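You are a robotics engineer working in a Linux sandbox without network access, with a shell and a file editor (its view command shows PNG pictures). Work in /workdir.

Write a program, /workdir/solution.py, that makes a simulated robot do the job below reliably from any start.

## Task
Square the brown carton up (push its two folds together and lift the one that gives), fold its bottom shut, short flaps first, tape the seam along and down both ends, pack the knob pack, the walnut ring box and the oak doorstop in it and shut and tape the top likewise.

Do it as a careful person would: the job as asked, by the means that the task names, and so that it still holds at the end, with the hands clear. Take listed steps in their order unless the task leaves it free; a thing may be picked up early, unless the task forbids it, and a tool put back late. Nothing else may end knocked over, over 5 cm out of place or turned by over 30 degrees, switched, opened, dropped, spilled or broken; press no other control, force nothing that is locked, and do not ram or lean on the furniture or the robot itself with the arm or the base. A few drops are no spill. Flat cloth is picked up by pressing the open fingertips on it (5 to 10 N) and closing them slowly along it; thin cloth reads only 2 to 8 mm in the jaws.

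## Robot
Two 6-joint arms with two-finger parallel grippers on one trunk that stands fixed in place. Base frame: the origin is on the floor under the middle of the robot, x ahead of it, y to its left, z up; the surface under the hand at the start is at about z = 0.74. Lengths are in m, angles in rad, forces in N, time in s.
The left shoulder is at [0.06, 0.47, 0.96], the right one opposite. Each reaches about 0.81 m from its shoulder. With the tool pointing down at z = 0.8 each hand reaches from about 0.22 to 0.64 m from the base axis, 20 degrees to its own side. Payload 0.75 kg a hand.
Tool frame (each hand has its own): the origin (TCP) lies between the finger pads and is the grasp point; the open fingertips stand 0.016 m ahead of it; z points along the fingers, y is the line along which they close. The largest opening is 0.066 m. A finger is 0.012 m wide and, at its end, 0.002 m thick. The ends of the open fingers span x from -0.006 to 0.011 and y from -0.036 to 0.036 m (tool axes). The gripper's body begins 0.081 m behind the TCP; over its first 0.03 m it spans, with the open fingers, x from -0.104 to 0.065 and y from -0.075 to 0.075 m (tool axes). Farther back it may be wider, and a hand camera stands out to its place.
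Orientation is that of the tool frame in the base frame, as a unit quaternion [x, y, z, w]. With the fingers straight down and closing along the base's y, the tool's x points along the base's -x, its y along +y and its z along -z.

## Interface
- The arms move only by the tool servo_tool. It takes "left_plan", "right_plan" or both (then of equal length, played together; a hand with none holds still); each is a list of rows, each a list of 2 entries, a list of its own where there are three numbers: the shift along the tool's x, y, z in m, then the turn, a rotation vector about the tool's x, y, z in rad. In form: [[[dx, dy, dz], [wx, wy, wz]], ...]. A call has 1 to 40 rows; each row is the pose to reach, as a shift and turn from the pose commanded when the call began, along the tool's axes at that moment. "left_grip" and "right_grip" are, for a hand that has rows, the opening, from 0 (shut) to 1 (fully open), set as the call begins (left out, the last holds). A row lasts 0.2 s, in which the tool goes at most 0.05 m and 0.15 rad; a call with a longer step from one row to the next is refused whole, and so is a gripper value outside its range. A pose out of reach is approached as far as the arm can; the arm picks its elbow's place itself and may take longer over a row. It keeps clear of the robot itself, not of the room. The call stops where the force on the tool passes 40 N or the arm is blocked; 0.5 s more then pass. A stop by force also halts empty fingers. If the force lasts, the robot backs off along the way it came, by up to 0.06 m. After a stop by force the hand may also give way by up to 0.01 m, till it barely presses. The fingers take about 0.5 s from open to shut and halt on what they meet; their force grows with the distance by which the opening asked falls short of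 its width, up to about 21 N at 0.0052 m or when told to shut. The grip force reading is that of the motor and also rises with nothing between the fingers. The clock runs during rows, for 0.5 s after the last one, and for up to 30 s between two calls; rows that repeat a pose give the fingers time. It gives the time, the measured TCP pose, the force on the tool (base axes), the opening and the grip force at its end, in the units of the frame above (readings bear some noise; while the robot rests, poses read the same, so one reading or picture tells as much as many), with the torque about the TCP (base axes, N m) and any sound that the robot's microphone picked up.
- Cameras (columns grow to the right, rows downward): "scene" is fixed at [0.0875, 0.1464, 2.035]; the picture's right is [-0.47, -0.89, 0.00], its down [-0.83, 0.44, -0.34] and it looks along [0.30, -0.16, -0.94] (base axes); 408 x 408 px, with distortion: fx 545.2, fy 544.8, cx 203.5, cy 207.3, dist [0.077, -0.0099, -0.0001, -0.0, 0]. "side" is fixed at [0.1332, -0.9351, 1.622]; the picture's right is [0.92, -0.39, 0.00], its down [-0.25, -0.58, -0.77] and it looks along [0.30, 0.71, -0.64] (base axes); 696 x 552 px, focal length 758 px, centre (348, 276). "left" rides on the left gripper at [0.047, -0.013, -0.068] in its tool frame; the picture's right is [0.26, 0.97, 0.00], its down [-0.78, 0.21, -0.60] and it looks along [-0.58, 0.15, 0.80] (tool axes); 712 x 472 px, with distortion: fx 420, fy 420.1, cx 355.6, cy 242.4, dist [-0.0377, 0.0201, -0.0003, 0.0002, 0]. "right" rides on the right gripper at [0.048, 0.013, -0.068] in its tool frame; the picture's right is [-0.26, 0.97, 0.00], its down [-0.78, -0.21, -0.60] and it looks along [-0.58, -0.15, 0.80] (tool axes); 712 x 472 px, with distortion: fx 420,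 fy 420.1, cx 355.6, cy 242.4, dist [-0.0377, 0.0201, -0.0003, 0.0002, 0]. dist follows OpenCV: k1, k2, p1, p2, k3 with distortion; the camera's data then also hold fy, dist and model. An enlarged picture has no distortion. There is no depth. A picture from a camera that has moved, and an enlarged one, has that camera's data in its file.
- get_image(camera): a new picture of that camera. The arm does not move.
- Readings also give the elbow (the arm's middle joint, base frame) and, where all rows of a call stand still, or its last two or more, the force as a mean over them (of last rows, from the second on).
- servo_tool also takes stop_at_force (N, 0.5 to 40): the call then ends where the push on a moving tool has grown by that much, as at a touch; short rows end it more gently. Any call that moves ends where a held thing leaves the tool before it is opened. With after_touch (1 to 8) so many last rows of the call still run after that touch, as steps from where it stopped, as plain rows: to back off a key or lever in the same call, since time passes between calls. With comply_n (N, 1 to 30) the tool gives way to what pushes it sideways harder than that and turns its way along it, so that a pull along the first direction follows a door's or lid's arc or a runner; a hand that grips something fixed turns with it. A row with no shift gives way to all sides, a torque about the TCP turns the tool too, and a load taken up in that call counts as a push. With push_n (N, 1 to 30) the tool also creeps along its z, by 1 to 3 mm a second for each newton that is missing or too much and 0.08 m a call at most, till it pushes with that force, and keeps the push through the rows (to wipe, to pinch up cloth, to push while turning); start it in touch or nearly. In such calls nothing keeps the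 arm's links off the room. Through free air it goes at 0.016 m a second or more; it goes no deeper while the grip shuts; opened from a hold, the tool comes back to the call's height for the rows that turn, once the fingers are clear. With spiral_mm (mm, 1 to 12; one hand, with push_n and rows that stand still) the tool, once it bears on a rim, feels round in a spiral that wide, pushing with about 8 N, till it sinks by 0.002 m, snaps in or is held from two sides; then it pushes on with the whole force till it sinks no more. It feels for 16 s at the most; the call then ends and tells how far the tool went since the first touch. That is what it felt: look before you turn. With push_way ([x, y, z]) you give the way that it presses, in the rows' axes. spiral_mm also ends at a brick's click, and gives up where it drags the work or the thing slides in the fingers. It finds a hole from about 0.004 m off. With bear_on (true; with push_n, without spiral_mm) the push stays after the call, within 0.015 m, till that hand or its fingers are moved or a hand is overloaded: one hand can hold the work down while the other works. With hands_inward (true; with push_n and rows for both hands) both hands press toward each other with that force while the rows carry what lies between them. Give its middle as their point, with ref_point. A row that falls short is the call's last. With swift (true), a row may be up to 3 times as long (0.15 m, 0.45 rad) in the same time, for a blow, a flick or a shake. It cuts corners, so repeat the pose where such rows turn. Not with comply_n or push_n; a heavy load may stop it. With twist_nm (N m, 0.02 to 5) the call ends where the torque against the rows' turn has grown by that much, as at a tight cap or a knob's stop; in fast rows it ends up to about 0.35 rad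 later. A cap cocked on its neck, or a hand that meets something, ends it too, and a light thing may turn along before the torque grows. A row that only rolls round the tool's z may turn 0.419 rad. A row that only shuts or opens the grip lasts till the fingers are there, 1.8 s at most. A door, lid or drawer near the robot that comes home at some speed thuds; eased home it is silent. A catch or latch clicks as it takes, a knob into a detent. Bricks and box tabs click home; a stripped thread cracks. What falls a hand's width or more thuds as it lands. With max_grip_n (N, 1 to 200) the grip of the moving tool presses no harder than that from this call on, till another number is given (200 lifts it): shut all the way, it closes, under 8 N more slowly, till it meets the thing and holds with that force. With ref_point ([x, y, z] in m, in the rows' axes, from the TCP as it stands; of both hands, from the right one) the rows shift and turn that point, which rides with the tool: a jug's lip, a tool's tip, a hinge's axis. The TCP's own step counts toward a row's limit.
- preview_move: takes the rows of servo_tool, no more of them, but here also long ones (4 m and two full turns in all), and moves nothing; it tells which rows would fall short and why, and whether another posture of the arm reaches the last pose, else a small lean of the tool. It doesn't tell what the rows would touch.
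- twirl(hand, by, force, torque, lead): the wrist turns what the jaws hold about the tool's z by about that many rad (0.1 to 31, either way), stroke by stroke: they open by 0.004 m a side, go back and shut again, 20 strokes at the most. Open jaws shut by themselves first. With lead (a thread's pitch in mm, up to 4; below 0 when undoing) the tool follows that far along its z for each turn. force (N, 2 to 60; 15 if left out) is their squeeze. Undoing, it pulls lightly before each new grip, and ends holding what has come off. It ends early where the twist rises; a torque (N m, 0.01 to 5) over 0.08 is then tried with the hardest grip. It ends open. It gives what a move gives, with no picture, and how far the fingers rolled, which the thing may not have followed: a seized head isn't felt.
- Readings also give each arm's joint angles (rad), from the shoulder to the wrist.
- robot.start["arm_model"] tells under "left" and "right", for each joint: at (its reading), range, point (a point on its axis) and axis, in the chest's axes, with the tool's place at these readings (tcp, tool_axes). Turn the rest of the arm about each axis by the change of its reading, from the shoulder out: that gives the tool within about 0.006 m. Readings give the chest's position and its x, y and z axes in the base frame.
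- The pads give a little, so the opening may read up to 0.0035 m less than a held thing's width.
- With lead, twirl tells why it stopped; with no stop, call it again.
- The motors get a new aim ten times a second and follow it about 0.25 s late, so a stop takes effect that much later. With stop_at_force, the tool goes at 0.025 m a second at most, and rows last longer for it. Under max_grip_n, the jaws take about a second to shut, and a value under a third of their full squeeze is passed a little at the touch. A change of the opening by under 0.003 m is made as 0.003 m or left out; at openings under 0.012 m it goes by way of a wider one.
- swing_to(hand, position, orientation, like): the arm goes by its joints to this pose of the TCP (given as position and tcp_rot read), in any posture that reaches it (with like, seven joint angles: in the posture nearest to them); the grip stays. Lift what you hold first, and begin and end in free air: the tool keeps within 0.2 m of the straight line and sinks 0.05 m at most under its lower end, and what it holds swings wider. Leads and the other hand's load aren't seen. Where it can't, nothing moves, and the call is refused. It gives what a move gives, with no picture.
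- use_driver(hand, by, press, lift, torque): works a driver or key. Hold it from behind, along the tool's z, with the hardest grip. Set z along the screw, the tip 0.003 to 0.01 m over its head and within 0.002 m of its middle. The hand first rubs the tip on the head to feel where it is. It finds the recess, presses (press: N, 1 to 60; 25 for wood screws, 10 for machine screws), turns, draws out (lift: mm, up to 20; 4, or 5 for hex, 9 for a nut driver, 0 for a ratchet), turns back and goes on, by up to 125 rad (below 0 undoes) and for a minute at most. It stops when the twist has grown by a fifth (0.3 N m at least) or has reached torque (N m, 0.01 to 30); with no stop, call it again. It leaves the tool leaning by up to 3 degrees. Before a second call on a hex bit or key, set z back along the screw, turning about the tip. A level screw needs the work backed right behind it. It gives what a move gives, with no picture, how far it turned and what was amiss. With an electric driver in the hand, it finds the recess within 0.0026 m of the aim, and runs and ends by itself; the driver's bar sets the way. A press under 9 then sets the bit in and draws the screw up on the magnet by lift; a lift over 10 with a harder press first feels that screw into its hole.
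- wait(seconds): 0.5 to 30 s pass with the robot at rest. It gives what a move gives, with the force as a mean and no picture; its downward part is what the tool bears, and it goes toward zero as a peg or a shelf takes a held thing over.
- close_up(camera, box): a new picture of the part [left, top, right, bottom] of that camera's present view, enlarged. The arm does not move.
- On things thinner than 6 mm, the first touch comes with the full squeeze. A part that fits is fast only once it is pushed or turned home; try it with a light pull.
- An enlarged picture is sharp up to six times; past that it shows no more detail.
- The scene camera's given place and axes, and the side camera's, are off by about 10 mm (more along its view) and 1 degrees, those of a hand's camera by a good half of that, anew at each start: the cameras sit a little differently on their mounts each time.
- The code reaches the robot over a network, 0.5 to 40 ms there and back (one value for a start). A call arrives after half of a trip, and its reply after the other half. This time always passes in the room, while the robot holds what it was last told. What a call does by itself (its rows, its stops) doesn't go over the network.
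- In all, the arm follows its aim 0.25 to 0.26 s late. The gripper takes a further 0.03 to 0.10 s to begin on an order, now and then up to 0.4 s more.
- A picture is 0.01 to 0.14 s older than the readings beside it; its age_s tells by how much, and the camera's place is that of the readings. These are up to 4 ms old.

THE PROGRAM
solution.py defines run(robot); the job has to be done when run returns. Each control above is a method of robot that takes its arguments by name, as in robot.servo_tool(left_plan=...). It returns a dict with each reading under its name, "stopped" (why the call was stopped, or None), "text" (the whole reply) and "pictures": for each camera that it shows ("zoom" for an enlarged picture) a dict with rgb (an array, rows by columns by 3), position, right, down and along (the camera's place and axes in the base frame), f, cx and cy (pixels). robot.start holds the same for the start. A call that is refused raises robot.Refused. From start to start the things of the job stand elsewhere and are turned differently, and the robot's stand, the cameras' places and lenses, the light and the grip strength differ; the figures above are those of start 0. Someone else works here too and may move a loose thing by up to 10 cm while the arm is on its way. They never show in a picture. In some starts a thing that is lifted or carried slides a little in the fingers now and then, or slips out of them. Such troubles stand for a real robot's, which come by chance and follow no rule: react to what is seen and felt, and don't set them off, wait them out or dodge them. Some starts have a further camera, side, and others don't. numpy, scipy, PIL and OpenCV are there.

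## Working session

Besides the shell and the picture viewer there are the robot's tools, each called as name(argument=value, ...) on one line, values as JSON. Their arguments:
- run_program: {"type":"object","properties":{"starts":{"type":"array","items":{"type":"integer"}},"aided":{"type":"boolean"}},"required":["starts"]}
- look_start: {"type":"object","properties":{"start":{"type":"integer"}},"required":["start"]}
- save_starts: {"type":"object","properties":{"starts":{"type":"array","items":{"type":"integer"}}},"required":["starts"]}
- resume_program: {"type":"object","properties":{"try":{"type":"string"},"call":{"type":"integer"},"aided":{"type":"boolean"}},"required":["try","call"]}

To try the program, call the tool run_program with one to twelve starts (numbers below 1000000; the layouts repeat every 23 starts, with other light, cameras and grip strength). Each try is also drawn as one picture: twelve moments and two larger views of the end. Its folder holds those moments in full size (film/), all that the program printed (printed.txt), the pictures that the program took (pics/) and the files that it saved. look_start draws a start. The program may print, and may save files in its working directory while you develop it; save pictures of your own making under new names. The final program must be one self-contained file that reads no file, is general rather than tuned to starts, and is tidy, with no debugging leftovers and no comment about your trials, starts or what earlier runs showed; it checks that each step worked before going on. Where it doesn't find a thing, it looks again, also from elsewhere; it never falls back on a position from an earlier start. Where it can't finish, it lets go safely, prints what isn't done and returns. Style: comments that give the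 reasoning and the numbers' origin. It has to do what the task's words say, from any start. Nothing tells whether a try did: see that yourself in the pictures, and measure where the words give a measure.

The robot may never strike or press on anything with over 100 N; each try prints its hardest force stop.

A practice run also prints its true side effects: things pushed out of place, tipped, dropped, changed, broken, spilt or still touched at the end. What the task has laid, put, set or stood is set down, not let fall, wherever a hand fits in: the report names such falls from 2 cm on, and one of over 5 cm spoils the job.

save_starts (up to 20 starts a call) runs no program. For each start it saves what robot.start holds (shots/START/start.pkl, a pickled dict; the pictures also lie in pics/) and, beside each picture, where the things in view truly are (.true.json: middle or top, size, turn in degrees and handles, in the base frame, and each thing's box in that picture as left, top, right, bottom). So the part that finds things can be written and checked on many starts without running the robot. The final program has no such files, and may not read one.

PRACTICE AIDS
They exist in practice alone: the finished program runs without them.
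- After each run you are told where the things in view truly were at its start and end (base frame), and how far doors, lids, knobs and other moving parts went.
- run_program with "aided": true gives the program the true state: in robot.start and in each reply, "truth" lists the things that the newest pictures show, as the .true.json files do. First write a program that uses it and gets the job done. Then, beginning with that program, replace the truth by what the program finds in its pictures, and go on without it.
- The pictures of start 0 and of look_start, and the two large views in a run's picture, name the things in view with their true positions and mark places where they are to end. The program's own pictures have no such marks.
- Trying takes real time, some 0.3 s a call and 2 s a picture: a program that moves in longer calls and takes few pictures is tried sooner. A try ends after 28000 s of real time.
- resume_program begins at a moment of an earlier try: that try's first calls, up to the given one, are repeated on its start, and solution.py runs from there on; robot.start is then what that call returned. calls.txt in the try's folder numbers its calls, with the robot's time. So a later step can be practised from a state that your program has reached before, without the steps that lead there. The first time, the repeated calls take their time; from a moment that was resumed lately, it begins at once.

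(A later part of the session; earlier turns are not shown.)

```bash
cd /workdir; cat src/h_flip.py src/i_flaps.py
```

```text
# ---------------------------------------------------------------------------- standing and turning

# The long flaps' creases over the table: bottom up the carton stands on its top flaps, upright on its shut bottom.
RIM_BOTTOM_UP, RIM_UPRIGHT = FLAP + WALL, WALL + 0.004


class Turner(Squarer):
    """Stands the tube up, turns it on the table and turns it over."""

    def expect(self, pose, rim, short=0.0, long=0.0):
        """Takes it that the carton now stands at a pose, with its upper flaps at these angles."""
        self.rim, self.flaps = rim, (short, short, long, long)
        self.carton = Thing("carton", partial(standing_shape, rim), 180, (*pose[:2, 3], yaw_of(pose), 0, *self.flaps),
                            [3, 5, 5, 8, 8])
        self.carton.seen = True

    def find_standing(self):
        self.park()
        self.carton.state[4:] = self.flaps
        self.find(self.carton)

    def tube(self):
        """The middle of the lying tube, with x toward its top."""
        return self.carton.facing(-90) @ shift(HALF_WIDTH * cos(self.carton.state[3]), 0, 0.068) @ turn_z(90)

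    def push_out(self):
        """Pushes the tube away by the edge of its upper flap, with two fingers, which also lines it up."""
        def hand(x, up=0.0, yaw=0.0):
            return shift(*place(self.tube(), (x - 0.121, 0, 0.051 + up))) @ turn_z(yaw) @ DOWN

        self.find(self.carton)
        if self.tube()[0, 3] > TUBE_X - 0.008 and abs(yaw_of(self.tube())) < 12:
            return
        arm = self.left if self.tube()[1, 3] > 0 else self.right
        self.close_in(self.carton, lambda: {arm: [hand(-0.025, 0.09), hand(-0.02)]}, grip=1.0)
        self.settle({arm: hand(-0.02, yaw=yaw_of(self.tube()))}, within=0.004)
        end = shift(max(TUBE_X - self.tube()[0, 3], 0.015)) @ hand(0)
        self.settle({arm: [hand(0, yaw=yaw_of(self.tube())), end]}, within=0.004, step=0.012)
        self.move({arm: [shift(-0.02) @ end, shift(-0.03, 0, 0.08) @ end]})
        self.carton.state[0] += end[0, 3] - hand(0)[0, 3]
        self.park()
        self.find(self.carton)
        if self.tube()[0, 3] < TUBE_X - 0.012:
            raise Failed("the tube lies too near the robot's stand")

    def flap_pinches(self, tube, back=0.0, splay=0.0):
        """The hands on the two short bottom flaps, which they may bend out a little to stay within reach.

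        They slope by 28 degrees: less would meet the robot's stand at first, more would be out of reach in the end.
        """
        return {arm: tube @ shift(-WALL / 2, arm.side * 0.096) @ turn_z(-arm.side * splay)
                @ shift(-0.024 - back, 0, -0.0035) @ turn_y(-62) @ DOWN for arm in self.arms}

    def stand_up(self):
        """Takes the lying tube by its short bottom flaps and stands it on its top flaps."""
        def carried(angle, lift=0.025):
            """The tube on its way, with its lowest edge `lift` over the table."""
            pose = blend(self.tube(), on_table(*WORK), angle / 90)
            pose[2, 3] = TABLE + 0.114 * sin(angle) + 0.068 * cos(angle) + lift
            return pose @ turn_y(angle)

        def plan():
            self.push_out()
            poses = [self.flap_pinches(shift(z=z) @ self.tube(), 0.06) for z in (0.11, 0.03)]
            return together(poses + [self.flap_pinches(carried(a), splay=a / 6) for a in (0, 30, 60, 90)])

        self.close_in(self.carton, plan, grip=0.6)
        self.settle(self.flap_pinches(shift(z=0.025) @ self.tube(), 0.055), within=0.003)
        self.settle(self.flap_pinches(self.tube()), step=0.015, within=0.004)
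        self.grip(self.arms, 0)
        if not all(0.0005 < arm.width < 0.008 for arm in self.arms):
            raise Failed("the flaps are not between the fingers")
        self.debug("pinched")
        self.move(together([self.flap_pinches(carried(a), splay=a / 6) for a in range(0, 91, 5)]))
        self.debug("carried")
        self.learn(self.arms)
        self.move(together([self.flap_pinches(carried(90, -0.002), splay=splay) for splay in (15, 0)]), step=0.006)
        self.grip(self.arms, 0.033)
        self.move({arm: shift(0, arm.side * 0.005, 0.06) @ arm.goal @ turn_y(-28) for arm in self.arms})
        self.expect(on_table(*WORK, -90), RIM_BOTTOM_UP)
        self.find_standing()

    def in_place(self, target, slack, lengthwise=1.0):
        off = inv(target) @ self.carton.facing(yaw_of(target))
        return np.hypot(off[0, 3] / lengthwise, off[1, 3]) < 0.008 * slack and abs(yaw_of(off)) < 4 * slack

    def turn_path(self, target):
        start = self.carton.facing((self.carton.state[2] + 135) % 180 - 135)
        return [start] + interpolate({0: start}, {0: [target]}, 0.015, 0.08)[0]

    def turn_by_flap(self, target, slack=1.0):
        """Pinches the long flap on the right hand's side and slides the carton to a pose."""
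        def pinches(up=0.0):
            path = self.turn_path(target)
            lean = self.carton.state[7 if cos(yaw_of(path[0]) - self.carton.state[2]) > 0 else 6]
            return [pose @ shift(0, 0.03 * sin(lean) - HALF_WIDTH, self.rim + 0.028 + up) @ DOWN for pose in path]

        arm = self.right
        for _ in range(4):
            self.find_standing()
            if self.in_place(target, slack):
                return
            self.make_room([place(pose, self.carton.shape(0)[0]) for pose in self.turn_path(target)])
            self.close_in(self.carton, lambda: {arm: pinches(0.075)[:1] + pinches()}, grip=0.6)
            self.settle({arm: pinches(0.05)[0]}, within=0.003)
            self.settle({arm: pinches()[0]}, step=0.015, within=0.003)
            self.grip([arm], 0)
            self.settle({arm: pinches()}, step=0.015, turn=0.08, within=0.003)
            self.grip([arm], 0.033)
            self.rise([arm], 0.075)
            self.carton.state[:3] = *target[:2, 3], yaw_of(target)
            slack = max(slack, 1.5)
        raise Failed("the carton does not turn")

    def turn_by_walls(self, target):
        """Slides the carton between the open left hand and the shut right one: three points that fix its yaw.

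        The right hand keeps coming from the right, since its wrist would go straight if it turned along.
        """
        def hands(pose, gap=0.0, up=0.0):
            tips = {arm: pose @ shift(0, arm.side * (0.075 + gap), self.rim - 0.032 + up) for arm in self.arms}
            tips[self.right] = shift(*tips[self.right][:3, 3]) @ turn_z(10)
            return {arm: tips[arm] @ arm.leaning(40, 90) for arm in self.arms}

        for slack in (1.0, 1.5, 1.5, 2.0):
            self.find_standing()
            if self.in_place(target, slack, lengthwise=2.0):     # the fingers slip along the walls
                return
            self.make_room([place(pose, self.carton.shape(0)[0]) for pose in self.turn_path(target)])
            self.close_in(self.carton, lambda: together([hands(self.turn_path(target)[0], 0.02, 0.09)]
                                                        + [hands(pose) for pose in self.turn_path(target)]),
                          grip={self.left: 1.0, self.right: 0.0})
            path = self.turn_path(target)
            self.settle(hands(path[0], 0.016), within=0.003)
            self.move(hands(path[0], -0.009), step=0.008)
            self.move(together([hands(pose, -0.009) for pose in path]), step=0.01)
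            self.move(together([hands(path[-1], 0.02), hands(path[-1], 0.05, 0.11)]))
            self.carton.state[:3] = *target[:2, 3], yaw_of(target)
        raise Failed("the carton does not turn")

    def turn_over(self):
        """Clamps the carton between the ends of both hands' pads, near its centre of mass, and rolls the wrists."""
        def hands(height, angle=0.0, gap=0.0):
            middle = self.carton.facing(0) @ shift(z=height) @ turn_y(90 - angle)
            return {arm: middle @ shift(0, arm.side * (0.069 + gap)) @ arm.leaning(90, -90) @ shift(x=-0.0035)
                    for arm in self.arms}

        def rolled(angle):
            return hands(0.014 + 0.099 * sin(angle) + max(0.088 * cos(angle), -0.074 * cos(angle)), angle, -0.015)

        def plan():
            self.turn_by_walls(on_table(*WORK))
            self.make_room(STANDING_ROOM)
            return together([hands(0.21, gap=0.045), hands(0.088)] + [rolled(a) for a in range(0, 181, 30)])

        self.close_in(self.carton, plan, grip=0.35)
        self.settle(hands(0.12, gap=0.022), within=0.004)
        self.settle(hands(0.090, gap=0.012))
        self.move(hands(0.090, gap=-0.015), step=0.006)
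        self.debug("clamped")
        self.move(together([rolled(angle) for angle in range(0, 181, 5)]), step=0.015, turn=0.1)
        self.debug("rolled")
        self.move(hands(0.076, 180, -0.015), step=0.005)
        self.move(together([hands(0.085, 180, 0.03), hands(0.24, 180, 0.1)]), step=0.015)
        self.expect(self.carton.facing(0), RIM_UPRIGHT)
        self.find_standing()


# ------------------------------------------------------------------------------------------- flaps

TAPE_YAW = -36      # with the seam at this slant, the right arm gets the tape gun round both ends


def on_flap(angle, radius, gap):
    """A point outside a flap that is folded by an angle: how far inward of its crease, and how far above."""
    return radius * sin(angle) - gap * cos(angle), radius * cos(angle) + gap * sin(angle)


class Folder(Turner):
    """Folds the upper flaps.

    The fingertips hardly slide on card, so they follow the flaps' arcs. At first they also draw toward the
    creases, which holds the carton down; else it would slide aside and let one flap fold before the other.
    """

    def fold_along(self, angles, hands, force):
        """Folds in small stages with the force that the creases take, so that the light carton is not pushed aside."""
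        for before, angle in itertools.pairwise(angles):
            ahead = {arm: (hands(angle + 1)[arm] - pose)[:3, 3] for arm, pose in hands(angle).items()}
            self.settle(together([hands(a) for a in np.linspace(before, angle, 4)]), within=0.004, step=0.008,
                        push={arm: force * way / norm(way) for arm, way in ahead.items()})
            self.debug(angle)
            if self.lag(self.arms) > 0.008:
                raise Failed("the flaps jam")

    def fold_short_flaps(self):
        """Creases both short flaps far inward and holds them there, so that they stay about level by themselves.

        A flap springs back by a little less than half, and the long flaps pass over the short ones from 82 degrees on.
        """
        def tips(inward, up, lean=25):
            return {arm: self.carton.facing(-90) @ turn_z(90) @ shift(0, arm.side * (HALF_LENGTH - inward), self.rim + up)
                    @ arm.leaning(lean, 0) @ shift(x=-0.0035) for arm in self.arms}

        def hands(angle):
            inward, up = on_flap(angle, np.interp(angle, (0, 50), (0.056, 0.042)), 0.004)
            return tips(inward, up - BOARD, np.interp(angle, (100, 140), (25, 10)))

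        def plan():
            self.turn_by_flap(on_table(*WORK, -90), slack=2.0)
            return together([tips(-0.05, 0.10), tips(-0.02, 0.053), hands(90), hands(155)])

        self.close_in(self.carton, plan, grip=0.0)
        self.settle(tips(-0.02, 0.053), within=0.003)
        self.fold_along((0, 15, 35, 60, 85, 110, 135), hands, 3.5)
        self.move(together([hands(145), hands(155)]), step=0.008, push={arm: arm.force for arm in self.arms})
        self.debug(155)
        self.robot.wait(seconds=20)
        self.move(together([tips(0.03, -0.03, 15), tips(0.036, 0.05), tips(0, 0.10)]), step=0.012)
        before = self.carton.pose
        self.expect(before, self.rim, short=85)
        self.find_standing()
        self.debug("creased")
        if distance(before, self.carton.pose)[0] > 0.02:
            raise Failed("the carton slid aside as the short flaps were folded")

    def on_long_flap(self, arm, inward, up, lean=None):
        """A hand with its fingertips on its long flap; the shut right one faces the gap of the open left one.

        The right arm comes square to the seam, so it has to lean less, and the other way up, to stay within its wrist's range.
        """
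        attitude = arm.leaning(lean or 45, 90) if arm is self.left else arm.leaning(28, -90)
        return (self.carton.facing(TAPE_YAW) @ shift(-0.01, arm.side * (HALF_WIDTH - inward), self.rim + up)
                @ attitude @ shift(x=-0.0035))

    def fold_long_flaps(self):
        """Folds both long flaps; then the left hand reaches over the seam and holds both, which frees the right."""
        left, right, hand = self.left, self.right, self.on_long_flap

        def hands(angle, gap=0.005):
            return {arm: hand(arm, *on_flap(angle, np.interp(angle, (0, 45), (0.056, 0.046)), gap)) for arm in self.arms}

        def plan():
            (self.turn_by_walls if self.flaps[2] else self.turn_by_flap)(on_table(*WORK - 0.008, TAPE_YAW))
            return together([{arm: hand(arm, -0.06, 0.10) for arm in self.arms}, hands(0), hands(90)])

        self.close_in(self.carton, plan, grip={left: 1.0, right: 0.0})
        angles = (28, 45) if self.flaps[2] else (0, 12, 28, 45)
        self.settle(hands(angles[0], gap=0.027), within=0.003)
        self.fold_along(angles, hands, 5.5)
        self.flaps = self.flaps[:2] + (65, 65)      # from now on they are shut, or sprung back to about 50 degrees
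        self.fold_along((45, 62, 78), hands, 5.5)
        self.move(hands(90), step=0.008, push={arm: (0, 0, -7) for arm in self.arms})
        self.carton.state[4:] = 90
        self.glance(self.carton)
        self.debug("shut")
        self.settle({left: [hand(left, 0.05, 0.021, 55), hand(left, 0.082, 0.021, 58)]}, 0.006, LEVEL, step=0.008)
        self.move({left: hand(left, 0.082, 0.006, 58)}, step=0.008, push={left: (0, 0, -12)})
        left.busy = True
        self.move({right: hand(right, 0.0, 0.10)})
        self.park(right)
        self.debug("held")
        if abs(left.pose[2, 3] - TABLE - self.rim - 0.006) > 0.007 or not self.glance(self.carton, glimpse=True):
            raise Failed("the long flaps do not lie flat")
```

```bash
cd /workdir; cat src/j_tape.py src/k_pack.py src/z_job.py
```

```text
# ------------------------------------------------------------------------------------------ taping

# The gun at work, in the carton's frame: nose down, with the tape trailing toward +x.
NOSE_DOWN = turn_y(90) @ turn_x(90)
# The handle is taken just behind the roll. The gun swivels in the pads there, and slides on by some millimetres.
GUN_PIVOT = shift(-0.046, -0.017, 0.028)
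GUN_HANG = shift(-0.053, -0.018, 0.032) @ turn_y(-40) @ turn_z(180) @ DOWN @ shift(z=TIP)
# Seen edge on, the gun also shows its roller and the tape that runs to it.
GUN_IN_HAND = GUN_SHAPE + [np.vstack([cylinder(141, -50, 12.5, (5, 53)), block((79,), (43,), (5, 53))])]
READY = (140, 40, -55)      # off the far end; see gun_hand


class Taper(Folder):
    """Tapes the seam with the gun in the right hand."""

    taped = False       # the gun has been all along the seam
    gun_home = None     # where the gun belongs while it is away from there

    def gun_arc(self, gun, first=(0, 0), last=(38, 0)):
        """The hand's way while the gun's nose stays on the table, between two pairs of gun's slope and hand's tilt.

        The wrist's roll has a gap of 12 degrees just about here; if need be the gun is taken and left that much askew.
        """
        def arc(stages, askew):
            return [gun @ shift(0.2 * (1 - cos(slope)), 0, 0.2 * sin(slope)) @ GUN_PIVOT @ turn_y(tilt)
                    @ turn_z(180 - askew) @ DOWN @ shift(z=0.008) for slope, tilt in stages]

        askew = next((askew for askew in (0, 3, -3, 6, -6, 9, -9, 12, -12) if self.right.posture_for(
            arc([(0, 0), (45, 10)], askew - 2.5) + arc([(45, 10), (0, 0)], askew + 2.5)) is not None), 0)
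        return arc(np.linspace(first, last, 9), askew)

    def check_gun(self):
        if not 0.017 < self.right.width < 0.028:     # the handle is 24 mm thick
            raise Failed("the tape gun is not in the hand")

    def take_gun(self):
        """Takes the gun so that it sits at about 38 degrees to the hand, at which the arm gets it round both ends.

        In a light grip it swivels under its own weight. Then it is gripped hard and stood steeply on its nose
        before it is lifted, so that it swivels no farther.
        """
        arm = self.right
        self.close_in(self.gun, lambda: {arm: [shift(0.03, 0, 0.16) @ self.gun_arc(self.gun.pose)[0]]}, by_hand=True, grip=0.75)
        swivel, steepen = self.gun_arc(self.gun.pose), self.gun_arc(self.gun.pose, (38, 0), (60, 22))
        hand = swivel[0]
        self.approach({arm: [shift(z=0.1) @ hand, *swivel]})
        self.settle({arm: shift(z=0.05) @ hand})
        self.settle({arm: hand}, step=0.012)
        self.stay([arm], grip=0.0, hold=8, max_grip_n=10)
        self.check_gun()
        if self.gun_home is None:
            self.gun_home = self.gun.pose
        self.held, self.gun.seen = GUN_HANG, False
        arm.load, arm.put_back = [place(inv(self.held), solid) for solid in GUN_IN_HAND], self.put_gun_back
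        self.settle({arm: swivel}, step=0.02, within=0.005, hold=3)
        self.stay([arm], grip=0.0, hold=4, max_grip_n=200)
        steepen = swivel[-1:] + [pose for pose in steepen if norm(arm.wrist(pose)) < arm.REACH - 0.01]
        self.move({arm: [*steepen, shift(-0.06, 0, 0.08) @ steepen[-1]]}, step=0.02)

    def put_gun_back(self):
        arm, arc = self.right, self.gun_arc(self.gun_home)[::-1]
        self.approach({arm: [shift(z=0.11) @ arc[0], *arc]}, grip=0.0, max_grip_n=200)
        self.settle({arm: shift(z=0.03) @ arc[0]}, within=0.004, axes=LEVEL)
        self.settle({arm: arc}, step=0.015, within=0.004)
        self.grip([arm], 0.05)
        arm.load, self.gun.seen = [], True
        self.gun.state[:] = *self.gun_home[:2, 3], yaw_of(self.gun_home)
        self.rise([arm], 0.16)
        self.debug("gun back")
        self.park(arm)

    def tidy_gun(self):
        """Leaves the gun where it was taken from, also if it has slipped out of the hand on the way."""
        if not self.right.load:
            self.find(self.gun)
            if not self.gun_is_home():
                self.take_gun()
        if self.right.load:
            self.put_gun_back()
        self.find(self.gun)
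        if not self.gun_is_home():
            raise Failed("the tape gun does not lie where it was")
        self.gun_home = None

    def gun_is_home(self):
        return np.all(np.less(distance(self.gun.pose, self.gun_home), (0.025, 0.25)))

    def gun_hand(self, x, z, lean):
        """The hand for the roller's middle at x and z (mm, from the middle of the rim) and the gun's lean toward -x.

        The gun leans less where the arm would not reach.
        """
        roller = self.carton.facing(TAPE_YAW) @ shift(x / 1000, 0, self.rim + z / 1000)
        hands = [roller @ turn_y(-share * lean) @ NOSE_DOWN @ shift(*-ROLLER) @ self.held for share in np.linspace(1, 0.75, 16)]
        return next((hand for hand in hands if norm(self.right.wrist(hand)) < self.right.REACH), hands[-1])

    def bring_gun(self):
        """Brings the gun to the far end and sees how it sits in the hand."""
        arm, stops = self.right, [(150, 70, 0), (125, -30, -62), (0, 15, 0), (-122, -18, 62)]
        self.approach({arm: [self.gun_hand(*stop) for stop in stops]})
        self.move({arm: self.gun_hand(*READY)}, hold=2)
        self.check_gun()
        views = [self.hand_view(arm), self.zoom(place(arm.pose @ inv(self.held), (0.03, 0, 0.029)), 0.4)]
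        self.held, support = self.seat(arm, self.held, GUN_IN_HAND, reddish, views, swivels=range(-16, 33, 8))
        if support < 0.55:
            raise Failed("it cannot be seen how the tape gun sits in the hand")

    def lay_tape(self):
        """Rolls the tape up the far end, along the seam and down the near end, in one strip.

        The tape takes from about 4 N on. Hand and grip give way, so the roller is sent some way into the card:
        it touches the ends at x = 111 and the top at z = 16. It would catch under the rim if it were pressed
        round the corners, so it is lifted there; the tape bridges such a short way.
        """
        arm, frame = self.right, self.carton.facing(TAPE_YAW)[:3, :3].T
        roller = place(inv(self.held), ROLLER)

        def roll(*stops, along="xyz", settle=False):
            stops = np.vstack([np.linspace(a, b, 5)[1:] for a, b in itertools.pairwise([last[:], *stops])])
            last[:] = stops[-1]
            path, axes = {arm: [self.gun_hand(*stop) for stop in stops]}, frame[["xyz".index(a) for a in along]]
            if settle:
                self.settle(path, 0.003, axes, roller, step=0.01, turn=0.06)
            else:
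                self.move(path, step=0.008, turn=0.06)
                self.learn([arm], axes, roller)
            self.debug("roll", last)
            self.check_gun()

        last = list(READY)
        roll((135, 5, -62), settle=True)
        roll((125, -30, -62), settle=True)
        roll((85, -30, -62), (85, -12, -62), along="y")
        roll((112, 24, -50), settle=True)
        roll((85, 26, -35), settle=True)
        roll((85, -5, -30), (50, -5, -15), along="xy")

        # The tape now holds the flaps. The left hand makes way and presses the carton down beside the seam.
        hand = partial(self.on_long_flap, self.left)
        self.move({self.left: [hand(0.082, 0.031, 58), hand(0.02, 0.031, 50)]}, step=0.01)
        self.move({self.left: hand(0.02, 0.006, 50)}, step=0.008, push={self.left: (0, 0, -19)})

        roll((-20, -5, 0), along="xy")
        roll((-88, -5, 25), along="xy")
        roll((-100, 24, 45), settle=True)
        roll((-122, 10, 58), settle=True)
        roll((-122, -18, 64), settle=True)
        roll((-75, -18, 64), (-75, -45, 64), along="y")
        # The roll would meet the rim before the blade meets the card, but the tape parts as the gun is drawn away.
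        roll((-135, -40, 55), (-160, -20, 45), along="y")
        roll((-160, 70, 20), (-60, 110, 0), along="y")

    def end_views(self):
        """Each hand looks at the end of the carton that is on its side, the right one from as far round as it reaches."""
        ends = {self.left: turn_z(180) @ shift(0.1), self.right: shift(0.1) @ turn_z(-30)}
        self.approach({arm: [self.carton.facing(TAPE_YAW) @ end @ shift(0.06, 0, self.rim + 0.04) @ turn_y(35)
                             @ turn_z(180) @ DOWN] for arm, end in ends.items()}, grip=1.0, hold=2)
        views = [self.hand_view(arm) for arm in self.arms]
        self.park()
        return views

    def check_tape(self):
        """Looks at the seam from above and at each end from a hand. Taped card is redder than the card beside it."""
        def redder(view, points):
            """By how much, on the paler of the two sides of the seam."""
            def tone(*offsets):
                pixels = view.project(place(pose, np.array(points)[:, None] + np.outer(offsets, (0, 1, 0))))
                return np.median(sample(view.red, pixels), axis=1)

            return np.min([tone(*side * np.r_[0.008, 0.012, 0.016]) - tone(*side * np.r_[0.034, 0.04, 0.046])
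                           for side in (1, -1)], axis=0)

        self.find_standing()
        pose, above = self.carton.facing(TAPE_YAW), self.close_view(self.carton, self.carton.state)
        near, far = self.end_views()
        # The tape measures 0.1 to 0.25 and bare card under 0.02; where the tape glares, another view shows it.
        seam = [(x, 0, self.rim + 0.002) for x in np.linspace(-0.084, 0.084, 15)]
        along = np.mean(np.max([redder(view, seam) for view in (above, near, far)], axis=0) > 0.04)
        down = [0.005 * np.sum(redder(view, [(x, 0, self.rim - depth) for depth in np.arange(0.0075, 0.07, 0.005)]) > 0.07)
                + 0.005 for view, x in ((near, -0.0985), (far, 0.0985))]
        self.debug("tape", along, down, (above, near, far))
        if along < 0.85 or min(down) < 0.03:
            raise Failed("the tape does not run all along the seam and down both ends")

    def shut(self):
        """Shuts and tapes the upper side. After trouble it goes on from where it had got to."""
        if not self.flaps[2]:
            self.fold_short_flaps()
        if not self.taped:
            if self.gun_home is not None:
                self.find(self.gun)
            self.fold_long_flaps()
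            self.take_gun()
            self.bring_gun()
            self.lay_tape()
            self.taped, self.left.busy = True, False
            self.rise([self.left], 0.08)
            self.park(self.left)
        self.tidy_gun()
        self.taped = False
        self.check_tape()
        self.flaps = (90,) * 4


# ----------------------------------------------------------------------------------------- packing

# Where the fingertips let each item go along the seam, how the hand leans for that, and how high the item then is.
# The finger rail just fits between the short flaps, so the hand leans to reach toward the ends.
STOWAGE = {"knob pack": (0.048, 20, 0.018), "oak doorstop": (-0.048, -20, 0.018), "walnut ring box": (-0.003, 0, 0.008)}
FLOOR = 0.008


class Packer(Taper):
    """Lays the items side by side across the upright carton."""

    def stow_path(self, arm, item, grip):
        """The hand's poses from over the carton down to where it lets go.

        The item goes in at the middle. Lower down it moves close to the far long wall, which makes room for the
        hand's camera on the near side and brings the hand's bulky side clear of the far flap.
        """
        along, lean, high = STOWAGE[item.name]
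        nominal = turn_y(-PACK_TILT) @ DOWN
        grip = turn_z(90 * round(yaw_of(nominal @ inv(grip)) / 90)) @ grip
        off_centre = grip[0, 3]

        def hand(share, across, up):
            tip = (share * along, -arm.side * across, FLOOR + grip[2, 3] + up)
            return self.carton.facing(0) @ shift(*tip) @ turn_y(-share * lean) @ turn_z(-90 * arm.side) @ nominal

        aside = min(0.048, off_centre + 0.060 - np.vstack(item.shape())[:, 0].max())
        return [hand(0, off_centre - 0.03, 0.20), hand(0, off_centre, 0.175), hand(0, off_centre, 0.135),
                hand(0, aside, 0.085), hand(1, aside, 0.06), hand(1, aside, high)]

    def pack(self, item):
        def ways():
            return self.ways(item, item.pose, self.in_the_way_of(item), leans=())

        def choose():
            self.rearrange(lambda other: other is item and not any(ways()), [])
            return next(ways()), None

        self.turn_by_flap(on_table(*WORK) @ shift(-0.005, 0.015), slack=1.25)     # the left arm is at full stretch here
        arm, grip, _ = self.pick(item, choose)
        arm.busy = True
        self.close_in(self.carton, lambda: {arm: self.stow_path(arm, item, grip)})
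        path = self.stow_path(arm, item, self.check_hold(arm, item, grip))
        self.settle({arm: path[1]})
        for pose in path[2:]:
            self.settle({arm: pose}, step=0.01, turn=0.08, within=0.003)
            self.debug("stow")
        if arm.width < item.width - 0.007:
            raise Failed(f"the {item.name} is no longer in the hand")
        self.grip([arm], item.width + 0.01)
        arm.load, arm.busy = [], False
        self.items.remove(item)
        self.move({arm: path[-2::-1]}, step=0.015)
        self.debug("packed")
        self.park(arm)


# ----------------------------------------------------------------------------------------- the job

class Job(Packer):
    """Runs the steps, and after any trouble gets the hands clear so that the step can begin anew."""

    def let_go(self):
        for arm in self.arms:
            arm.rebase()
            arm.busy = False
            if arm.width < 0.012:   # nothing that is carried is this thin
                arm.load = []
        pinching = [arm for arm in self.arms if 0.0005 < arm.width < 0.012]
        if pinching:
            self.grip(pinching, 0.033)
        clear = self.carton.top + 0.06
        for arm in self.arms:
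            back = shift(z=0.01) @ arm.goal @ shift(z=-0.025)
            low = arm.outline(arm.posture)[:, 2].min()
            if low < clear:
                with suppress(Failed):      # at the end of its reach the arm gets clear by parking
                    self.move({arm: [back, shift(z=clear - low) @ back]}, step=0.015)
        self.park()
        for arm in self.arms:
            if arm.load:
                arm.put_back()

    def succeeds(self, step, *arguments):
        try:
            step(*arguments)
            return True
        except (Failed, self.robot.Refused) as trouble:
            print(f"Trouble: {trouble}")
        for _ in range(3):
            with suppress(Failed, self.robot.Refused):
                self.let_go()
                break
        return False

    def steps(self):
        yield "measuring the robot", self.calibrate
        yield "finding the things", self.survey
        yield "squaring the carton up", self.square_up
        yield "standing it bottom up", self.stand_up
        yield "shutting and taping the bottom", self.shut
        yield "turning it over", self.turn_over
        for item in self.items:
            yield f"packing the {item.name}", partial(self.pack, item)
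        yield "shutting and taping the top", self.shut

    def square_up(self):
        self.drag()
        self.square()

    def debug(self, *a):
        pass


def run(robot):
    job = Job(robot)
    steps = list(job.steps())
    for done, (_, step) in enumerate(steps):
        if not any(job.succeeds(step) for _ in range(4)):
            print("Not done:", "; ".join(name for name, _ in steps[done:]))
            return
    print("The carton is packed, shut and taped.")
```

```bash
cd /workdir; cat dev/harness.py; grep -nE "^(7[0-9][0-9]) " runs/091_start2/log.txt | cut -c1-220 | head -50
```

```text
# ================= development harness (not part of the final program) =================
import pickle, os, time, traceback
np.set_printoptions(precision=4, suppress=True, linewidth=200)
import sys,types
def _reg():
    m=types.ModuleType(__name__); m.__dict__.update(globals()); sys.modules[__name__]=m
class Spy:
    def __init__(s,r,n=0): s.r=r; s.n=n; s.start=r.start; s.Refused=r.Refused; s.last=r.start; s.T={}; s.note(r.start); s.g=None
    def note(s,r):
        s.last=r
        for t in r.get('truth',[]): s.T[t['name']]=dict(t,n=s.n)
    def __getattr__(s,name):
        def f(**k):
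            r=getattr(s.r,name)(**k); s.n+=1; _trace(s,name,k,r); s.note(r)
            if r.get('stopped'): print(s.n,'STOP',r['stopped'][:110])
            if r.get('sound'): print(s.n,'SOUND',r['sound'])
            return r
        return f
    def car(s,tag=''):
        T={t['name'].replace('brown carton','').strip():t for t in s.last.get('truth',[]) if 'brown carton' in t['name']}
        c=T.get(''); w=T.get('left wall') or T.get('right wall') or {}
        print(s.n,tag,':',*((*np.int32(np.round(np.array(c['centre'])*1e3)),int(c['yaw']),c['tilt']) if c else ()),'W',w.get('now'),' '.join(''.join(x[0] for x in n.split()[:2])+f"{t['now']:.0f}" for n,t in sorted(T.items(),key=lambda a:a[0].split()[1:]+[a[0]]) if 'flap' in n and abs(t['now'])>2),end='')
def dump(obj,f):
    _reg(); r=obj.robot; obj.robot=None
    try: pickle.dump(obj,open(f,'wb'))
    finally: obj.robot=r
def load(f,robot=None):
    _reg(); o=pickle.load(open(f,'rb')); o.robot=robot; return o
_play=Mover.play
def _dplay(s,postures,**k):
    n0=s.robot.n
    try: _play(s,postures,**k)
    except Failed as e:
        print(s.robot.n,'PLAY',str(e)[:130])
        if 'row' in str(e) and 'force' not in str(e):
            for a,P in postures.items():
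                P=np.array(P); i=np.argmin([distance(a.nominal(q),a.reading)[1]+5*distance(a.nominal(q),a.reading)[0] for q in P]); print('   ',a.name,i,len(P),'plan',P[i],'read',a.joints)
        raise
Mover.play=_dplay
QUIET=False
def _note(s,thing,views,state,support,in_sight):
    R=s.robot; n={'carton':'brown carton','tape gun':'red tape gun'}.get(thing.name,thing.name); t=R.T.get(n)
    if not(QUIET and support>=.8 and in_sight>=.35): print(R.n,'see',thing.name[:6],np.round(state[:2]*1e3).astype(int),np.round(state[2:]).astype(int),'%.2f %.2f'%(support,in_sight),'|',t and (t['centre'][:2],t['yaw']) if t and t['n']>=R.n-1 else '')
    for i,v in enumerate(views):
        im=np.uint8(np.clip(v.rgb,0,255)).copy()
        for q in thing.solids(state): cv2.polylines(im,[cv2.convexHull(np.int32(v.project(q)*16))],True,(0,255,0) if support>=.7 and in_sight>=.25 else (255,0,0),1,cv2.LINE_AA,4)
        cv2.putText(im,f'{R.n} {support:.2f}',(4,22),0,0.8,(0,0,255),2); cv2.imwrite(f'see_{R.n:03d}_{i}.jpg',im[...,::-1])
Watcher.note=_note
def _dbg(s,*a):
    R=s.robot
    if isinstance(a[0],str) and a[0]=='seat':
        print(R.n,'hold',a[0][:4],np.r_[a[1][:3]*1e3,np.degrees(a[1][3:])].round().astype(int),'%.2f'%a[2],['%.3f'%h.width for h in s.arms]); return
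    if R.aided: R.get_image(camera="scene")
    R.car(' '.join(str(np.round(x).astype(int) if isinstance(x,list) else x) for x in a if isinstance(x,(str,int,float)) or isinstance(x,list) and len(x)==3))
    for h in s.arms: print(' |',h.name[0],*((h.goal-h.pose)[:3,3]*1e3).round().astype(int),'w%.0f'%(h.width*1e3),end='')
    print()
Job.debug=_dbg
def begin(robot,res=None):
    R=Spy(robot,res[1] if res else 0); R.aided='truth' in robot.start
    R.g=load(f'/workdir/runs/{res[0]}/at_{res[1]}.pkl',R) if res else Job(R)
    return R.g
def mark(g,tag):
    print('==',tag,g.robot.n); dump(g,f'at_{g.robot.n}.pkl')
SHOT=[0]
def shot(g,tag,point=None,size=0.4,side=True,hand=None):
    """debug pictures: scene zoom and side zoom about a point"""
    R=g.robot; point=np.array(point if point is not None else (*g.carton.state[:2],0.84)); ims=[]
    ims.append(g.zoom(point,size).rgb)
    if side and 'side' in R.start['pictures']:
        v=View(R.start['pictures']['side'],np.eye(4)); h=size/2/v.pixel_size(point); u,w=np.clip(v.project(point),h,v.size-h)
        ims.append(R.close_up(camera='side',box=[int(u-h),int(w-h),int(u+h),int(w+h)])['pictures']['zoom']['rgb'])
    if hand: ims.append(R.get_image(camera=hand)['pictures'][hand]['rgb'])
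    for i,im in enumerate(ims):
        im=np.uint8(np.clip(im,0,255)).copy(); cv2.putText(im,f'{R.n} {tag}',(4,26),0,0.9,(255,0,0),2); cv2.imwrite(f'shot_{R.n:03d}_{i}.jpg',im[...,::-1])
def guarded(f):
    def run(robot):
        try: f(robot)
        except Exception:
            t=traceback.format_exc().splitlines(); print('\n'.join([l.strip()[20:] for l in t if l.strip().startswith('File')][-5:]+t[-1:]))
        robot.close_up(camera='scene',box=[0,0,20,20])
    return run
TRACE=[False]
_play2=Mover.play
def _tplay(s,postures,**k):
    try: _play2(s,postures,**k)
    finally:
        if TRACE[0]:
            L=s.robot.last
            print(s.robot.n,*[f"{h.name[0]} {(h.pose[:3,3]*1e3).round().astype(int)} c{((h.command-h.reading)[:3,3]*1e3).round().astype(int)} F{np.round(L[h.name+'_wrist_force']).astype(int)}".replace('  ',' ').replace('[ ','[') for h in postures])
Mover.play=_tplay
_dbg0=Job.debug
def _dbg2(s,*a):
    if isinstance(a[0],str) and a[0]=='tape':
        print(s.robot.n,'tape %.2f'%a[1],np.round(np.array(a[2])*1e3))
        for i,v in enumerate(a[3]): cv2.imwrite(f'tape_{s.robot.n:04d}_{i}.jpg',np.uint8(np.clip(v.rgb,0,255))[...,::-1])
    elif VERB[0] or (isinstance(a[0],str) and a[0] in KEY): _dbg0(s,*a)
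VERB=[True]; KEY=set()
Job.debug=_dbg2
def flow(g,first=0,last=99,tries=4):
    steps=[("cal",g.calibrate),("survey",g.survey),("square",g.square_up),("stand",g.stand_up),("bottom",g.shut),("over",g.turn_over)]+[(n,partial(lambda n:g.pack(next(i for i in g.items if n in i.name)),n)) for n in("knob","doorstop","ring")]+[("top",g.shut)]
    for name,step in steps[first:last]:
        if not any(g.succeeds(step) for _ in range(tries)): print('NOT DONE',name); return
        mark(g,name)
import builtins
def print(*a,**k):
    with open('log.txt','a') as f: builtins.print(*a,**k,file=f)
_succ=Job.succeeds
def _dsucc(s,step,*a):
    def wrapped(*a):
        try: step(*a)
        except Exception as e:
            t=traceback.extract_tb(e.__traceback__); print(s.robot.n,'FAIL','>'.join(f.name for f in t[1:] if f.name[0] not in '_<' and f.name not in('play','move','stay'))[:110],':',str(e)[:100])
            try: shot(s,'fail',size=0.6,side=False)
            except Exception: pass
            raise
    return _succ(s,wrapped,*a)
Job.succeeds=_dsucc
_lg=Job.let_go
def _dlg(s):
    try: _lg(s)
    except Exception as e:
        print(s.robot.n,'FAIL let_go','>'.join(f.name for f in traceback.extract_tb(e.__traceback__)[1:] if f.name[0] not in '_<')[:80],str(e)[:100]); raise
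Job.let_go=_dlg
def _trace(s,name,k,r):
    g=getattr(s,'g',None)
    with open('trace.txt','a') as f:
        fr=[x.name for x in traceback.extract_stack()[::-1] if x.name not in('play','move','stay','_dplay','_tplay','f','_trace','<dictcomp>','<genexpr>')][:2]
        o=[str(s.n),name[:5],'<'.join(fr)]
        if g and name=='servo_tool':
            for h in g.arms:
                if h.name+'_plan' in k:
                    j=np.delete(r[h.name+'_joint angles'],2); p=h.actual(j)[:3,3]
                    o.append(f"{h.name[0]} {(p*1e3).round().astype(int)} c{((h.command[:3,3]-h.nominal(j)[:3,3])*1e3).round().astype(int)} F{np.round(r[h.name+'_wrist_force']).astype(int)} w{r[h.name+'_grip_width']*1e3:.0f}")
        for t in r.get('truth',[]):
            if t['name'] in('brown carton','knob pack','walnut ring box','oak doorstop','red tape gun'):
                old=s.T.get(t['name']); c=np.array(t['centre'])
                if old is None or norm(c-old['centre'])>0.008: o.append(f"[{t['name'].split()[-1]} {(c*1e3).round().astype(int)} {t['yaw']:.0f} t{t.get('tilt',0):.0f}]")
        builtins.print(' '.join(' '.join(o).split()).replace('[ ','['),file=f)
202:702 78 : 316 -103 790 143 90 W 88.0 bb90 fb90 lb90 rb90 bt78 ft78 lt89 rt89 | l 4 1 1 w65 | r 2 1 2 w0
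203:704 see carton [358 -44] [-37  -2  90  90  85  90] 0.82 0.42 | ([0.316, -0.103], 143.0)
204:705 shut : 316 -103 790 143 90 W 88.0 bb90 fb90 lb90 rb90 bt90 ft90 lt90 rt90 | l 2 0 0 w65 | r 1 2 3 w0
205:714 held : 319 -101 790 144 90 W 88.0 bb90 fb90 lb90 rb90 bt87 ft90 lt90 rt90 | l -2 -2 0 w66 | r -1 -1 7 w0
206:715 see carton [359 -41] [-35  -2  86  90  84  92] 0.88 0.66 | ([0.319, -0.101], 144.0)
207:717 see tape g [ 426 -445] [18] 0.94 0.50 | 
208:733 hold seat [4 0 1 0 0 0] 0.73 ['0.066', '0.022']
209:736 roll [135   5 -62] : 319 -101 790 144 90 W 88.0 bb90 fb90 rb90 bt87 ft90 lt90 rt90 | l -4 -3 1 w66 | r -3 -2 4 w22
210:741 roll [125 -30 -62] : 319 -101 790 144 90 W 88.0 bb90 fb90 rb90 bt88 ft90 lt90 rt90 | l -4 -2 1 w66 | r -1 -3 4 w22
211:743 roll [ 85 -12 -62] : 306 -90 790 143 90 W 88.0 bb90 fb90 lb90 bt87 ft90 lt90 rt90 | l -4 -2 1 w66 | r -10 10 10 w22
212:748 roll [112  24 -50] : 306 -90 790 143 90 W 88.0 bb90 fb90 lb90 bt88 ft90 lt90 rt90 | l -4 -2 1 w66 | r -6 -2 8 w22
213:750 roll [ 85  26 -35] : 306 -90 790 143 90 W 88.0 bb90 fb90 lb90 bt88 ft90 lt90 rt90 | l -4 -2 1 w66 | r -8 -4 2 w22
214:752 roll [ 50  -5 -15] : 306 -90 790 143 90 W 88.0 bb90 fb90 lb90 bt88 ft90 lt90 rt90 | l -4 -2 1 w66 | r -28 15 -15 w22
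215:756 roll [-20  -5   0] : 256 -38 790 134 90 W 88.0 bb90 fb90 lb90 rb90 bt88 ft90 lt90 rt90 | l -7 -4 3 w66 | r -5 -5 -17 w25
216:758 roll [-88  -5  25] : 256 -38 790 134 90 W 88.0 bb90 fb90 lb90 rb90 bt90 ft90 lt90 rt90 | l -6 -4 3 w66 | r 26 -22 -21 w22
217:764 roll [-100   24   45] : 256 -38 790 134 90 W 88.0 bb90 fb90 lb90 rb90 bt90 ft90 lt90 rt90 | l -6 -4 3 w66 | r -5 -6 1 w22
218:770 roll [-122   10   58] : 256 -38 790 134 90 W 88.0 bb90 fb90 lb90 rb90 bt90 ft90 lt90 rt90 | l -6 -4 3 w66 | r 2 -6 1 w22
219:774 roll [-122  -18   64] : 256 -38 790 134 90 W 88.0 bb90 fb90 lb90 rb90 bt90 ft90 lt90 rt90 | l -6 -4 3 w66 | r 4 -3 6 w25
220:776 roll [-75 -45  64] : 256 -38 790 134 90 W 88.0 bb90 fb90 lb90 bt90 ft90 lt90 rt90 | l -6 -4 3 w66 | r 9 -4 5 w28
221:776 FAIL shut>lay_tape>roll>check_gun : the tape gun is not in the hand
223:786 STOP stopped in row 19 (right hand): the force on the tool passed its limit at 57 N (the readings are from after th
224:786 PLAY stopped in row 19 (right hand): the force on the tool passed its limit at 57 N (the readings are from after the stop); the command
225:786 FAIL let_go let_go>put_gun_back>settle>move>play stopped in row 19 (right hand): the force on the tool passed its limit at 57 N (the readings are fro
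226:794 gun back : 257 -34 790 139 90 W None  | l 0 1 -1 w66 | r 4 0 7 w50
227:796 see tape g [ 442 -448] [17] 0.93 1.00 | ([0.434, -0.451], 16.0)
228:797 see carton [361 -28] [-40  -4  85  85  61  65] 0.30 1.00 | ([0.257, -0.034], 139.0)
229:799 see carton [301  22] [-40  -2  83  85  73  70] 0.90 1.00 | ([0.257, -0.034], 139.0)
```

```bash
cd /workdir; sed -n '733,790p' runs/091_start2/trace.txt | cut -c1-200; sed -n 229,300p runs/091_start2/log.txt | cut -c1-150 | grep -E "roll|seat|FAIL"
```

```text
733 close zoom<bring_gun
734 servo settle<roll r [618 -213 885] c[5 0 20] F[-5 -1 -2] w22 [gun [577 -210 848] 146 t88]
735 servo settle<roll r [625 -211 900] c[5 1 22] F[-9 -1 -3] w22 [gun [585 -208 865] 146 t89]
736 get_i _dbg<_dbg2
737 servo settle<roll r [620 -209 873] c[2 4 15] F[0 0 0] w22 [gun [580 -206 836] 145 t89]
738 servo settle<roll r [615 -206 864] c[3 4 22] F[3 0 -4] w22 [gun [575 -203 828] 145 t88]
739 servo settle<roll r [615 -206 864] c[5 5 27] F[-4 0 -2] w22
740 servo settle<roll r [616 -205 867] c[5 4 28] F[-5 -1 -3] w22
741 get_i _dbg<_dbg2
742 servo roll<lay_tape r [593 -195 878] c[-4 17 35] F[9 -2 -8] w22 [carton [306 -90 790] 143 t90] [pack [382 -77 763] 53 t0] [box [360 -9 762] -37 t0] [doorstop [297 -5 764] -124 t0] [gun [553 -190 8
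743 get_i _dbg<_dbg2
744 servo settle<roll r [595 -189 945] c[2 5 40] F[1 0 -7] w22 [gun [560 -191 905] 147 t87]
745 servo settle<roll r [597 -189 951] c[2 5 39] F[1 1 -7] w22
746 servo settle<roll r [597 -189 952] c[1 4 38] F[2 1 -7] w22
747 servo settle<roll r [597 -189 952] c[1 4 38] F[5 2 -7] w22
748 get_i _dbg<_dbg2
749 servo settle<roll r [551 -154 1000] c[-1 2 31] F[9 2 -5] w22 [gun [528 -163 953] 148 t87]
750 get_i _dbg<_dbg2
751 servo roll<lay_tape r [498 -121 1022] c[-21 20 16] F[10 -1 0] w22 [gun [492 -141 973] 149 t89]
752 get_i _dbg<_dbg2
753 servo lay_tape<shut l [384 7 859] c[4 0 22] F[4 -4 -1] w66 [carton [288 -70 790] 143 t90] [pack [364 -57 763] 52 t0] [box [343 11 762] -38 t0] [doorstop [280 15 764] -124 t0] [gun [476 -126 971] 1
754 servo lay_tape<shut l [387 8 842] c[-6 9 -23] F[2 -2 18] w66
755 servo roll<lay_tape r [380 -34 1039] c[-26 17 13] F[6 -4 0] w25 [carton [256 -38 790] 134 t90] [pack [333 -38 763] 43 t0] [box [323 33 762] -47 t0] [doorstop [261 47 764] -134 t0] [gun [391 -66 99
756 get_i _dbg<_dbg2
757 servo roll<lay_tape r [225 70 1039] c[-3 3 9] F[0 -5 2] w22 [gun [245 36 1001] -36 t90]
758 get_i _dbg<_dbg2
759 servo settle<roll r [185 96 1028] c[1 3 21] F[0 -8 -6] w22 [gun [212 55 1004] -37 t88]
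760 servo settle<roll r [195 97 1025] c[3 0 16] F[-1 1 -3] w22 [gun [223 57 1001] -37 t89]
761 servo settle<roll r [196 94 1013] c[5 0 23] F[0 3 -3] w22 [gun [224 53 991] -37 t88]
762 servo settle<roll r [197 93 1013] c[4 1 27] F[0 -2 -5] w22
763 servo settle<roll r [197 94 1018] c[4 1 26] F[-1 -4 -6] w22
764 get_i _dbg<_dbg2
765 servo settle<roll r [158 124 982] c[-1 3 19] F[1 -8 -2] w22 [gun [191 82 971] -37 t88]
766 servo settle<roll r [155 125 980] c[-5 3 15] F[2 -6 -1] w22
767 servo settle<roll r [151 126 977] c[-5 3 11] F[2 -6 1] w22
768 servo settle<roll r [148 126 976] c[-4 2 8] F[1 -2 1] w22
769 servo settle<roll r [147 126 975] c[-3 1 4] F[0 2 3] w22
770 get_i _dbg<_dbg2
771 servo settle<roll r [134 134 935] c[0 0 1] F[2 -4 7] w24 [gun [168 92 939] -35 t88]
772 servo settle<roll r [134 131 929] c[-1 -1 -2] F[0 3 7] w25
773 servo settle<roll r [134 130 926] c[-1 -1 -2] F[0 1 6] w25
774 get_i _dbg<_dbg2
775 servo roll<lay_tape r [167 104 901] c[4 -2 -4] F[-1 -1 7] w28 [gun [201 61 915] -40 t74]
776 get_i _dbg<_dbg2
777 close zoom<shot
778 servo let_go<_dlg l [389 31 914] c[7 -6 46] F[-1 0 -3] w66 [pack [334 -25 763] 49 t0] [box [317 44 762] -41 t0] [doorstop [254 52 764] -128 t0]
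779 servo let_go<_dlg r [151 88 999] c[-7 7 39] F[0 1 -7] w22 [gun [182 36 993] -43 t85]
780 servo swing<park l [308 459 1101] c[-2 3 3] F[2 1 2] w66 r [128 -777 1142] c[0 13 55] F[2 -1 -2] w22 [gun [59 -765 1121] -176 t91]
781 servo swing<park l [308 459 1101] c[-2 3 4] F[2 2 2] w66 r [80 -771 1142] c[0 12 52] F[3 -2 -3] w22 [gun [14 -753 1120] 177 t92]
782 servo swing<approach r [415 -474 940] c[13 10 53] F[-4 0 -4] w22 [gun [449 -446 911] 20 t47]
783 servo settle<put_gun_back r [419 -473 868] c[9 9 45] F[-1 -1 2] w22 [gun [458 -444 850] 18 t35]
784 servo settle<put_gun_back r [423 -464 864] c[13 10 49] F[-5 -1 -1] w22 [gun [463 -436 847] 17 t33]
785 servo settle<put_gun_back r [427 -462 864] c[14 10 49] F[-5 -1 -1] w22
786 servo settle<put_gun_back r [397 -464 741] c[4 -2 19] F[0 0 3] w22 [gun [438 -435 773] 16 t6]
787 servo let_go<_dlg r [394 -465 1072] c[3 0 9] F[-2 0 -7] w20 [gun [432 -436 1059] 19 t44]
788 servo swing<park l [307 470 1099] c[0 1 -1] F[1 -1 1] w66 r [180 -561 1026] c[1 0 3] F[2 0 -2] w20 [gun [228 -566 1008] -19 t47]
789 servo swing<approach r [423 -463 988] c[5 1 5] F[-3 0 -5] w20 [gun [462 -433 974] 18 t44]
790 servo settle<put_gun_back r [426 -464 913] c[1 1 0] F[0 -1 -1] w20 [gun [467 -433 900] 18 t43]
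853 hold seat [ 1 -1  0  0 -1 -1] 0.76 ['0.066', '0.022']
859 roll [135   5 -62] : 318 -92 790 144 90 W 88.0 bb90 fb90 rb90 bt90 ft90 lt90 rt90 | l -4 -2 1 w66 | r -1 -1 4 w22
863 roll [125 -30 -62] : 318 -92 790 144 90 W 88.0 bb90 fb90 rb90 bt90 ft90 lt90 rt90 | l -4 -2 1 w66 | r 0 -2 -2 w22
865 roll [ 85 -12 -62] : 304 -81 790 143 90 W 88.0 bb90 fb90 lb90 bt90 ft90 lt90 rt90 | l -4 -2 1 w66 | r -7 11 14 w22
869 roll [112  24 -50] : 304 -81 790 143 90 W 88.0 bb90 fb90 lb90 bt90 ft90 lt90 rt90 | l -4 -2 1 w66 | r -4 -3 3 w22
872 roll [ 85  26 -35] : 304 -81 790 143 90 W 88.0 bb90 fb90 lb90 bt90 ft90 lt90 rt90 | l -4 -2 1 w66 | r -5 -3 2 w22
874 roll [ 50  -5 -15] : 304 -81 790 143 90 W 88.0 bb90 fb90 lb90 bt90 ft90 lt90 rt90 | l -4 -2 1 w66 | r -26 15 -15 w22
878 roll [-20  -5   0] : 256 -38 790 137 90 W 88.0 bb90 fb90 lb90 rb90 bt90 ft90 lt90 rt90 | l -1 -1 1 w66 | r -2 -3 -18 w25
880 roll [-88  -5  25] : 256 -38 790 137 90 W 88.0 bb90 fb90 lb90 rb90 bt90 ft90 lt90 rt90 | l -1 -1 1 w66 | r 24 -25 -18 w22
886 roll [-100   24   45] : 256 -38 790 137 90 W 88.0 bb90 fb90 lb90 rb90 bt90 ft90 lt90 rt90 | l -1 -2 2 w66 | r -2 -5 3 w22
892 roll [-122   10   58] : 256 -38 790 137 90 W 88.0 bb90 fb90 lb90 rb90 bt90 ft90 lt90 rt90 | l -1 -2 1 w66 | r 3 -6 3 w22
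896 roll [-122  -18   64] : 256 -38 790 137 90 W 88.0 bb90 fb90 lb90 rb90 bt90 ft90 lt90 rt90 | l -1 -2 1 w66 | r 4 -3 9 w25
898 roll [-75 -45  64] : 256 -38 790 137 90 W 88.0 bb90 fb90 lb90 bt90 ft90 lt90 rt90 | l -1 -2 1 w66 | r 9 -4 6 w28
898 FAIL shut>lay_tape>roll>check_gun : the tape gun is not in the hand
908 FAIL let_go let_go>put_gun_back>settle>move>play stopped in row 19 (right hand): the force on the tool passed its limit at 44 N (the readings are 
974 hold seat [ 1 -1  1  0 -5  0] 0.75 ['0.066', '0.022']
977 roll [135   5 -62] : 319 -92 790 144 90 W 88.0 bb90 fb90 rb90 bt90 ft90 lt90 rt90 | l 2 -2 0 w66 | r -3 -1 1 w22
982 roll [125 -30 -62] : 319 -92 790 144 90 W 88.0 bb90 fb90 rb90 bt90 ft90 lt90 rt90 | l 2 -2 0 w66 | r -1 -3 -1 w22
984 roll [ 85 -12 -62] : 301 -78 790 143 90 W 88.0 bb90 fb90 lb90 bt90 ft90 lt90 rt90 | l 2 -2 0 w66 | r -6 3 9 w22
987 roll [112  24 -50] : 301 -78 790 143 90 W 88.0 bb90 fb90 lb90 bt90 ft90 lt90 rt90 | l 2 -2 0 w66 | r -4 -4 2 w22
990 roll [ 85  26 -35] : 301 -78 790 143 90 W 88.0 bb90 fb90 lb90 bt90 ft90 lt90 rt90 | l 2 -2 0 w66 | r -4 -4 2 w22
992 roll [ 50  -5 -15] : 280 -64 790 143 90 W 88.0 bb90 fb90 lb90 rb90 bt90 ft90 lt90 rt90 | l 2 -2 0 w66 | r -14 6 -4 w22
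996 roll [-20  -5   0] : 247 -36 790 140 90 W 88.0 bb90 fb90 lb90 rb90 bt90 ft90 lt90 rt90 | l 6 -3 4 w66 | r -17 5 2 w23
998 roll [-88  -5  25] : 252 -29 790 145 90 W 88.0 bb90 fb90 lb90 rb90 bt90 ft90 lt90 rt90 | l 6 -3 4 w66 | r 23 -24 -17 w22
1004 roll [-100   24   45] : 252 -29 790 145 90 W 87.9 bb90 fb90 lb90 rb90 bt90 ft90 lt90 rt90 | l 6 -3 4 w66 | r -2 -6 6 w22
1010 roll [-122   10   58] : 252 -29 790 145 90 W 87.9 bb90 fb90 lb90 rb90 bt90 ft90 lt90 rt90 | l 6 -3 4 w66 | r 1 -5 2 w22
1015 roll [-122  -18   64] : 252 -29 790 145 90 W 87.9 bb90 fb90 lb90 bt90 ft90 lt90 rt90 | l 6 -3 4 w66 | r 5 -2 9 w25
1017 roll [-75 -45  64] : 252 -29 790 145 90 W 87.9 bb90 fb90 lb90 bt90 ft90 lt90 rt90 | l 6 -3 4 w66 | r 13 -3 7 w28
1017 FAIL shut>lay_tape>roll>check_gun : the tape gun is not in the hand
1027 FAIL let_go let_go>put_gun_back>settle>move>play stopped in row 19 (right hand): the force on the tool passed its limit at 52 N (the readings are
```

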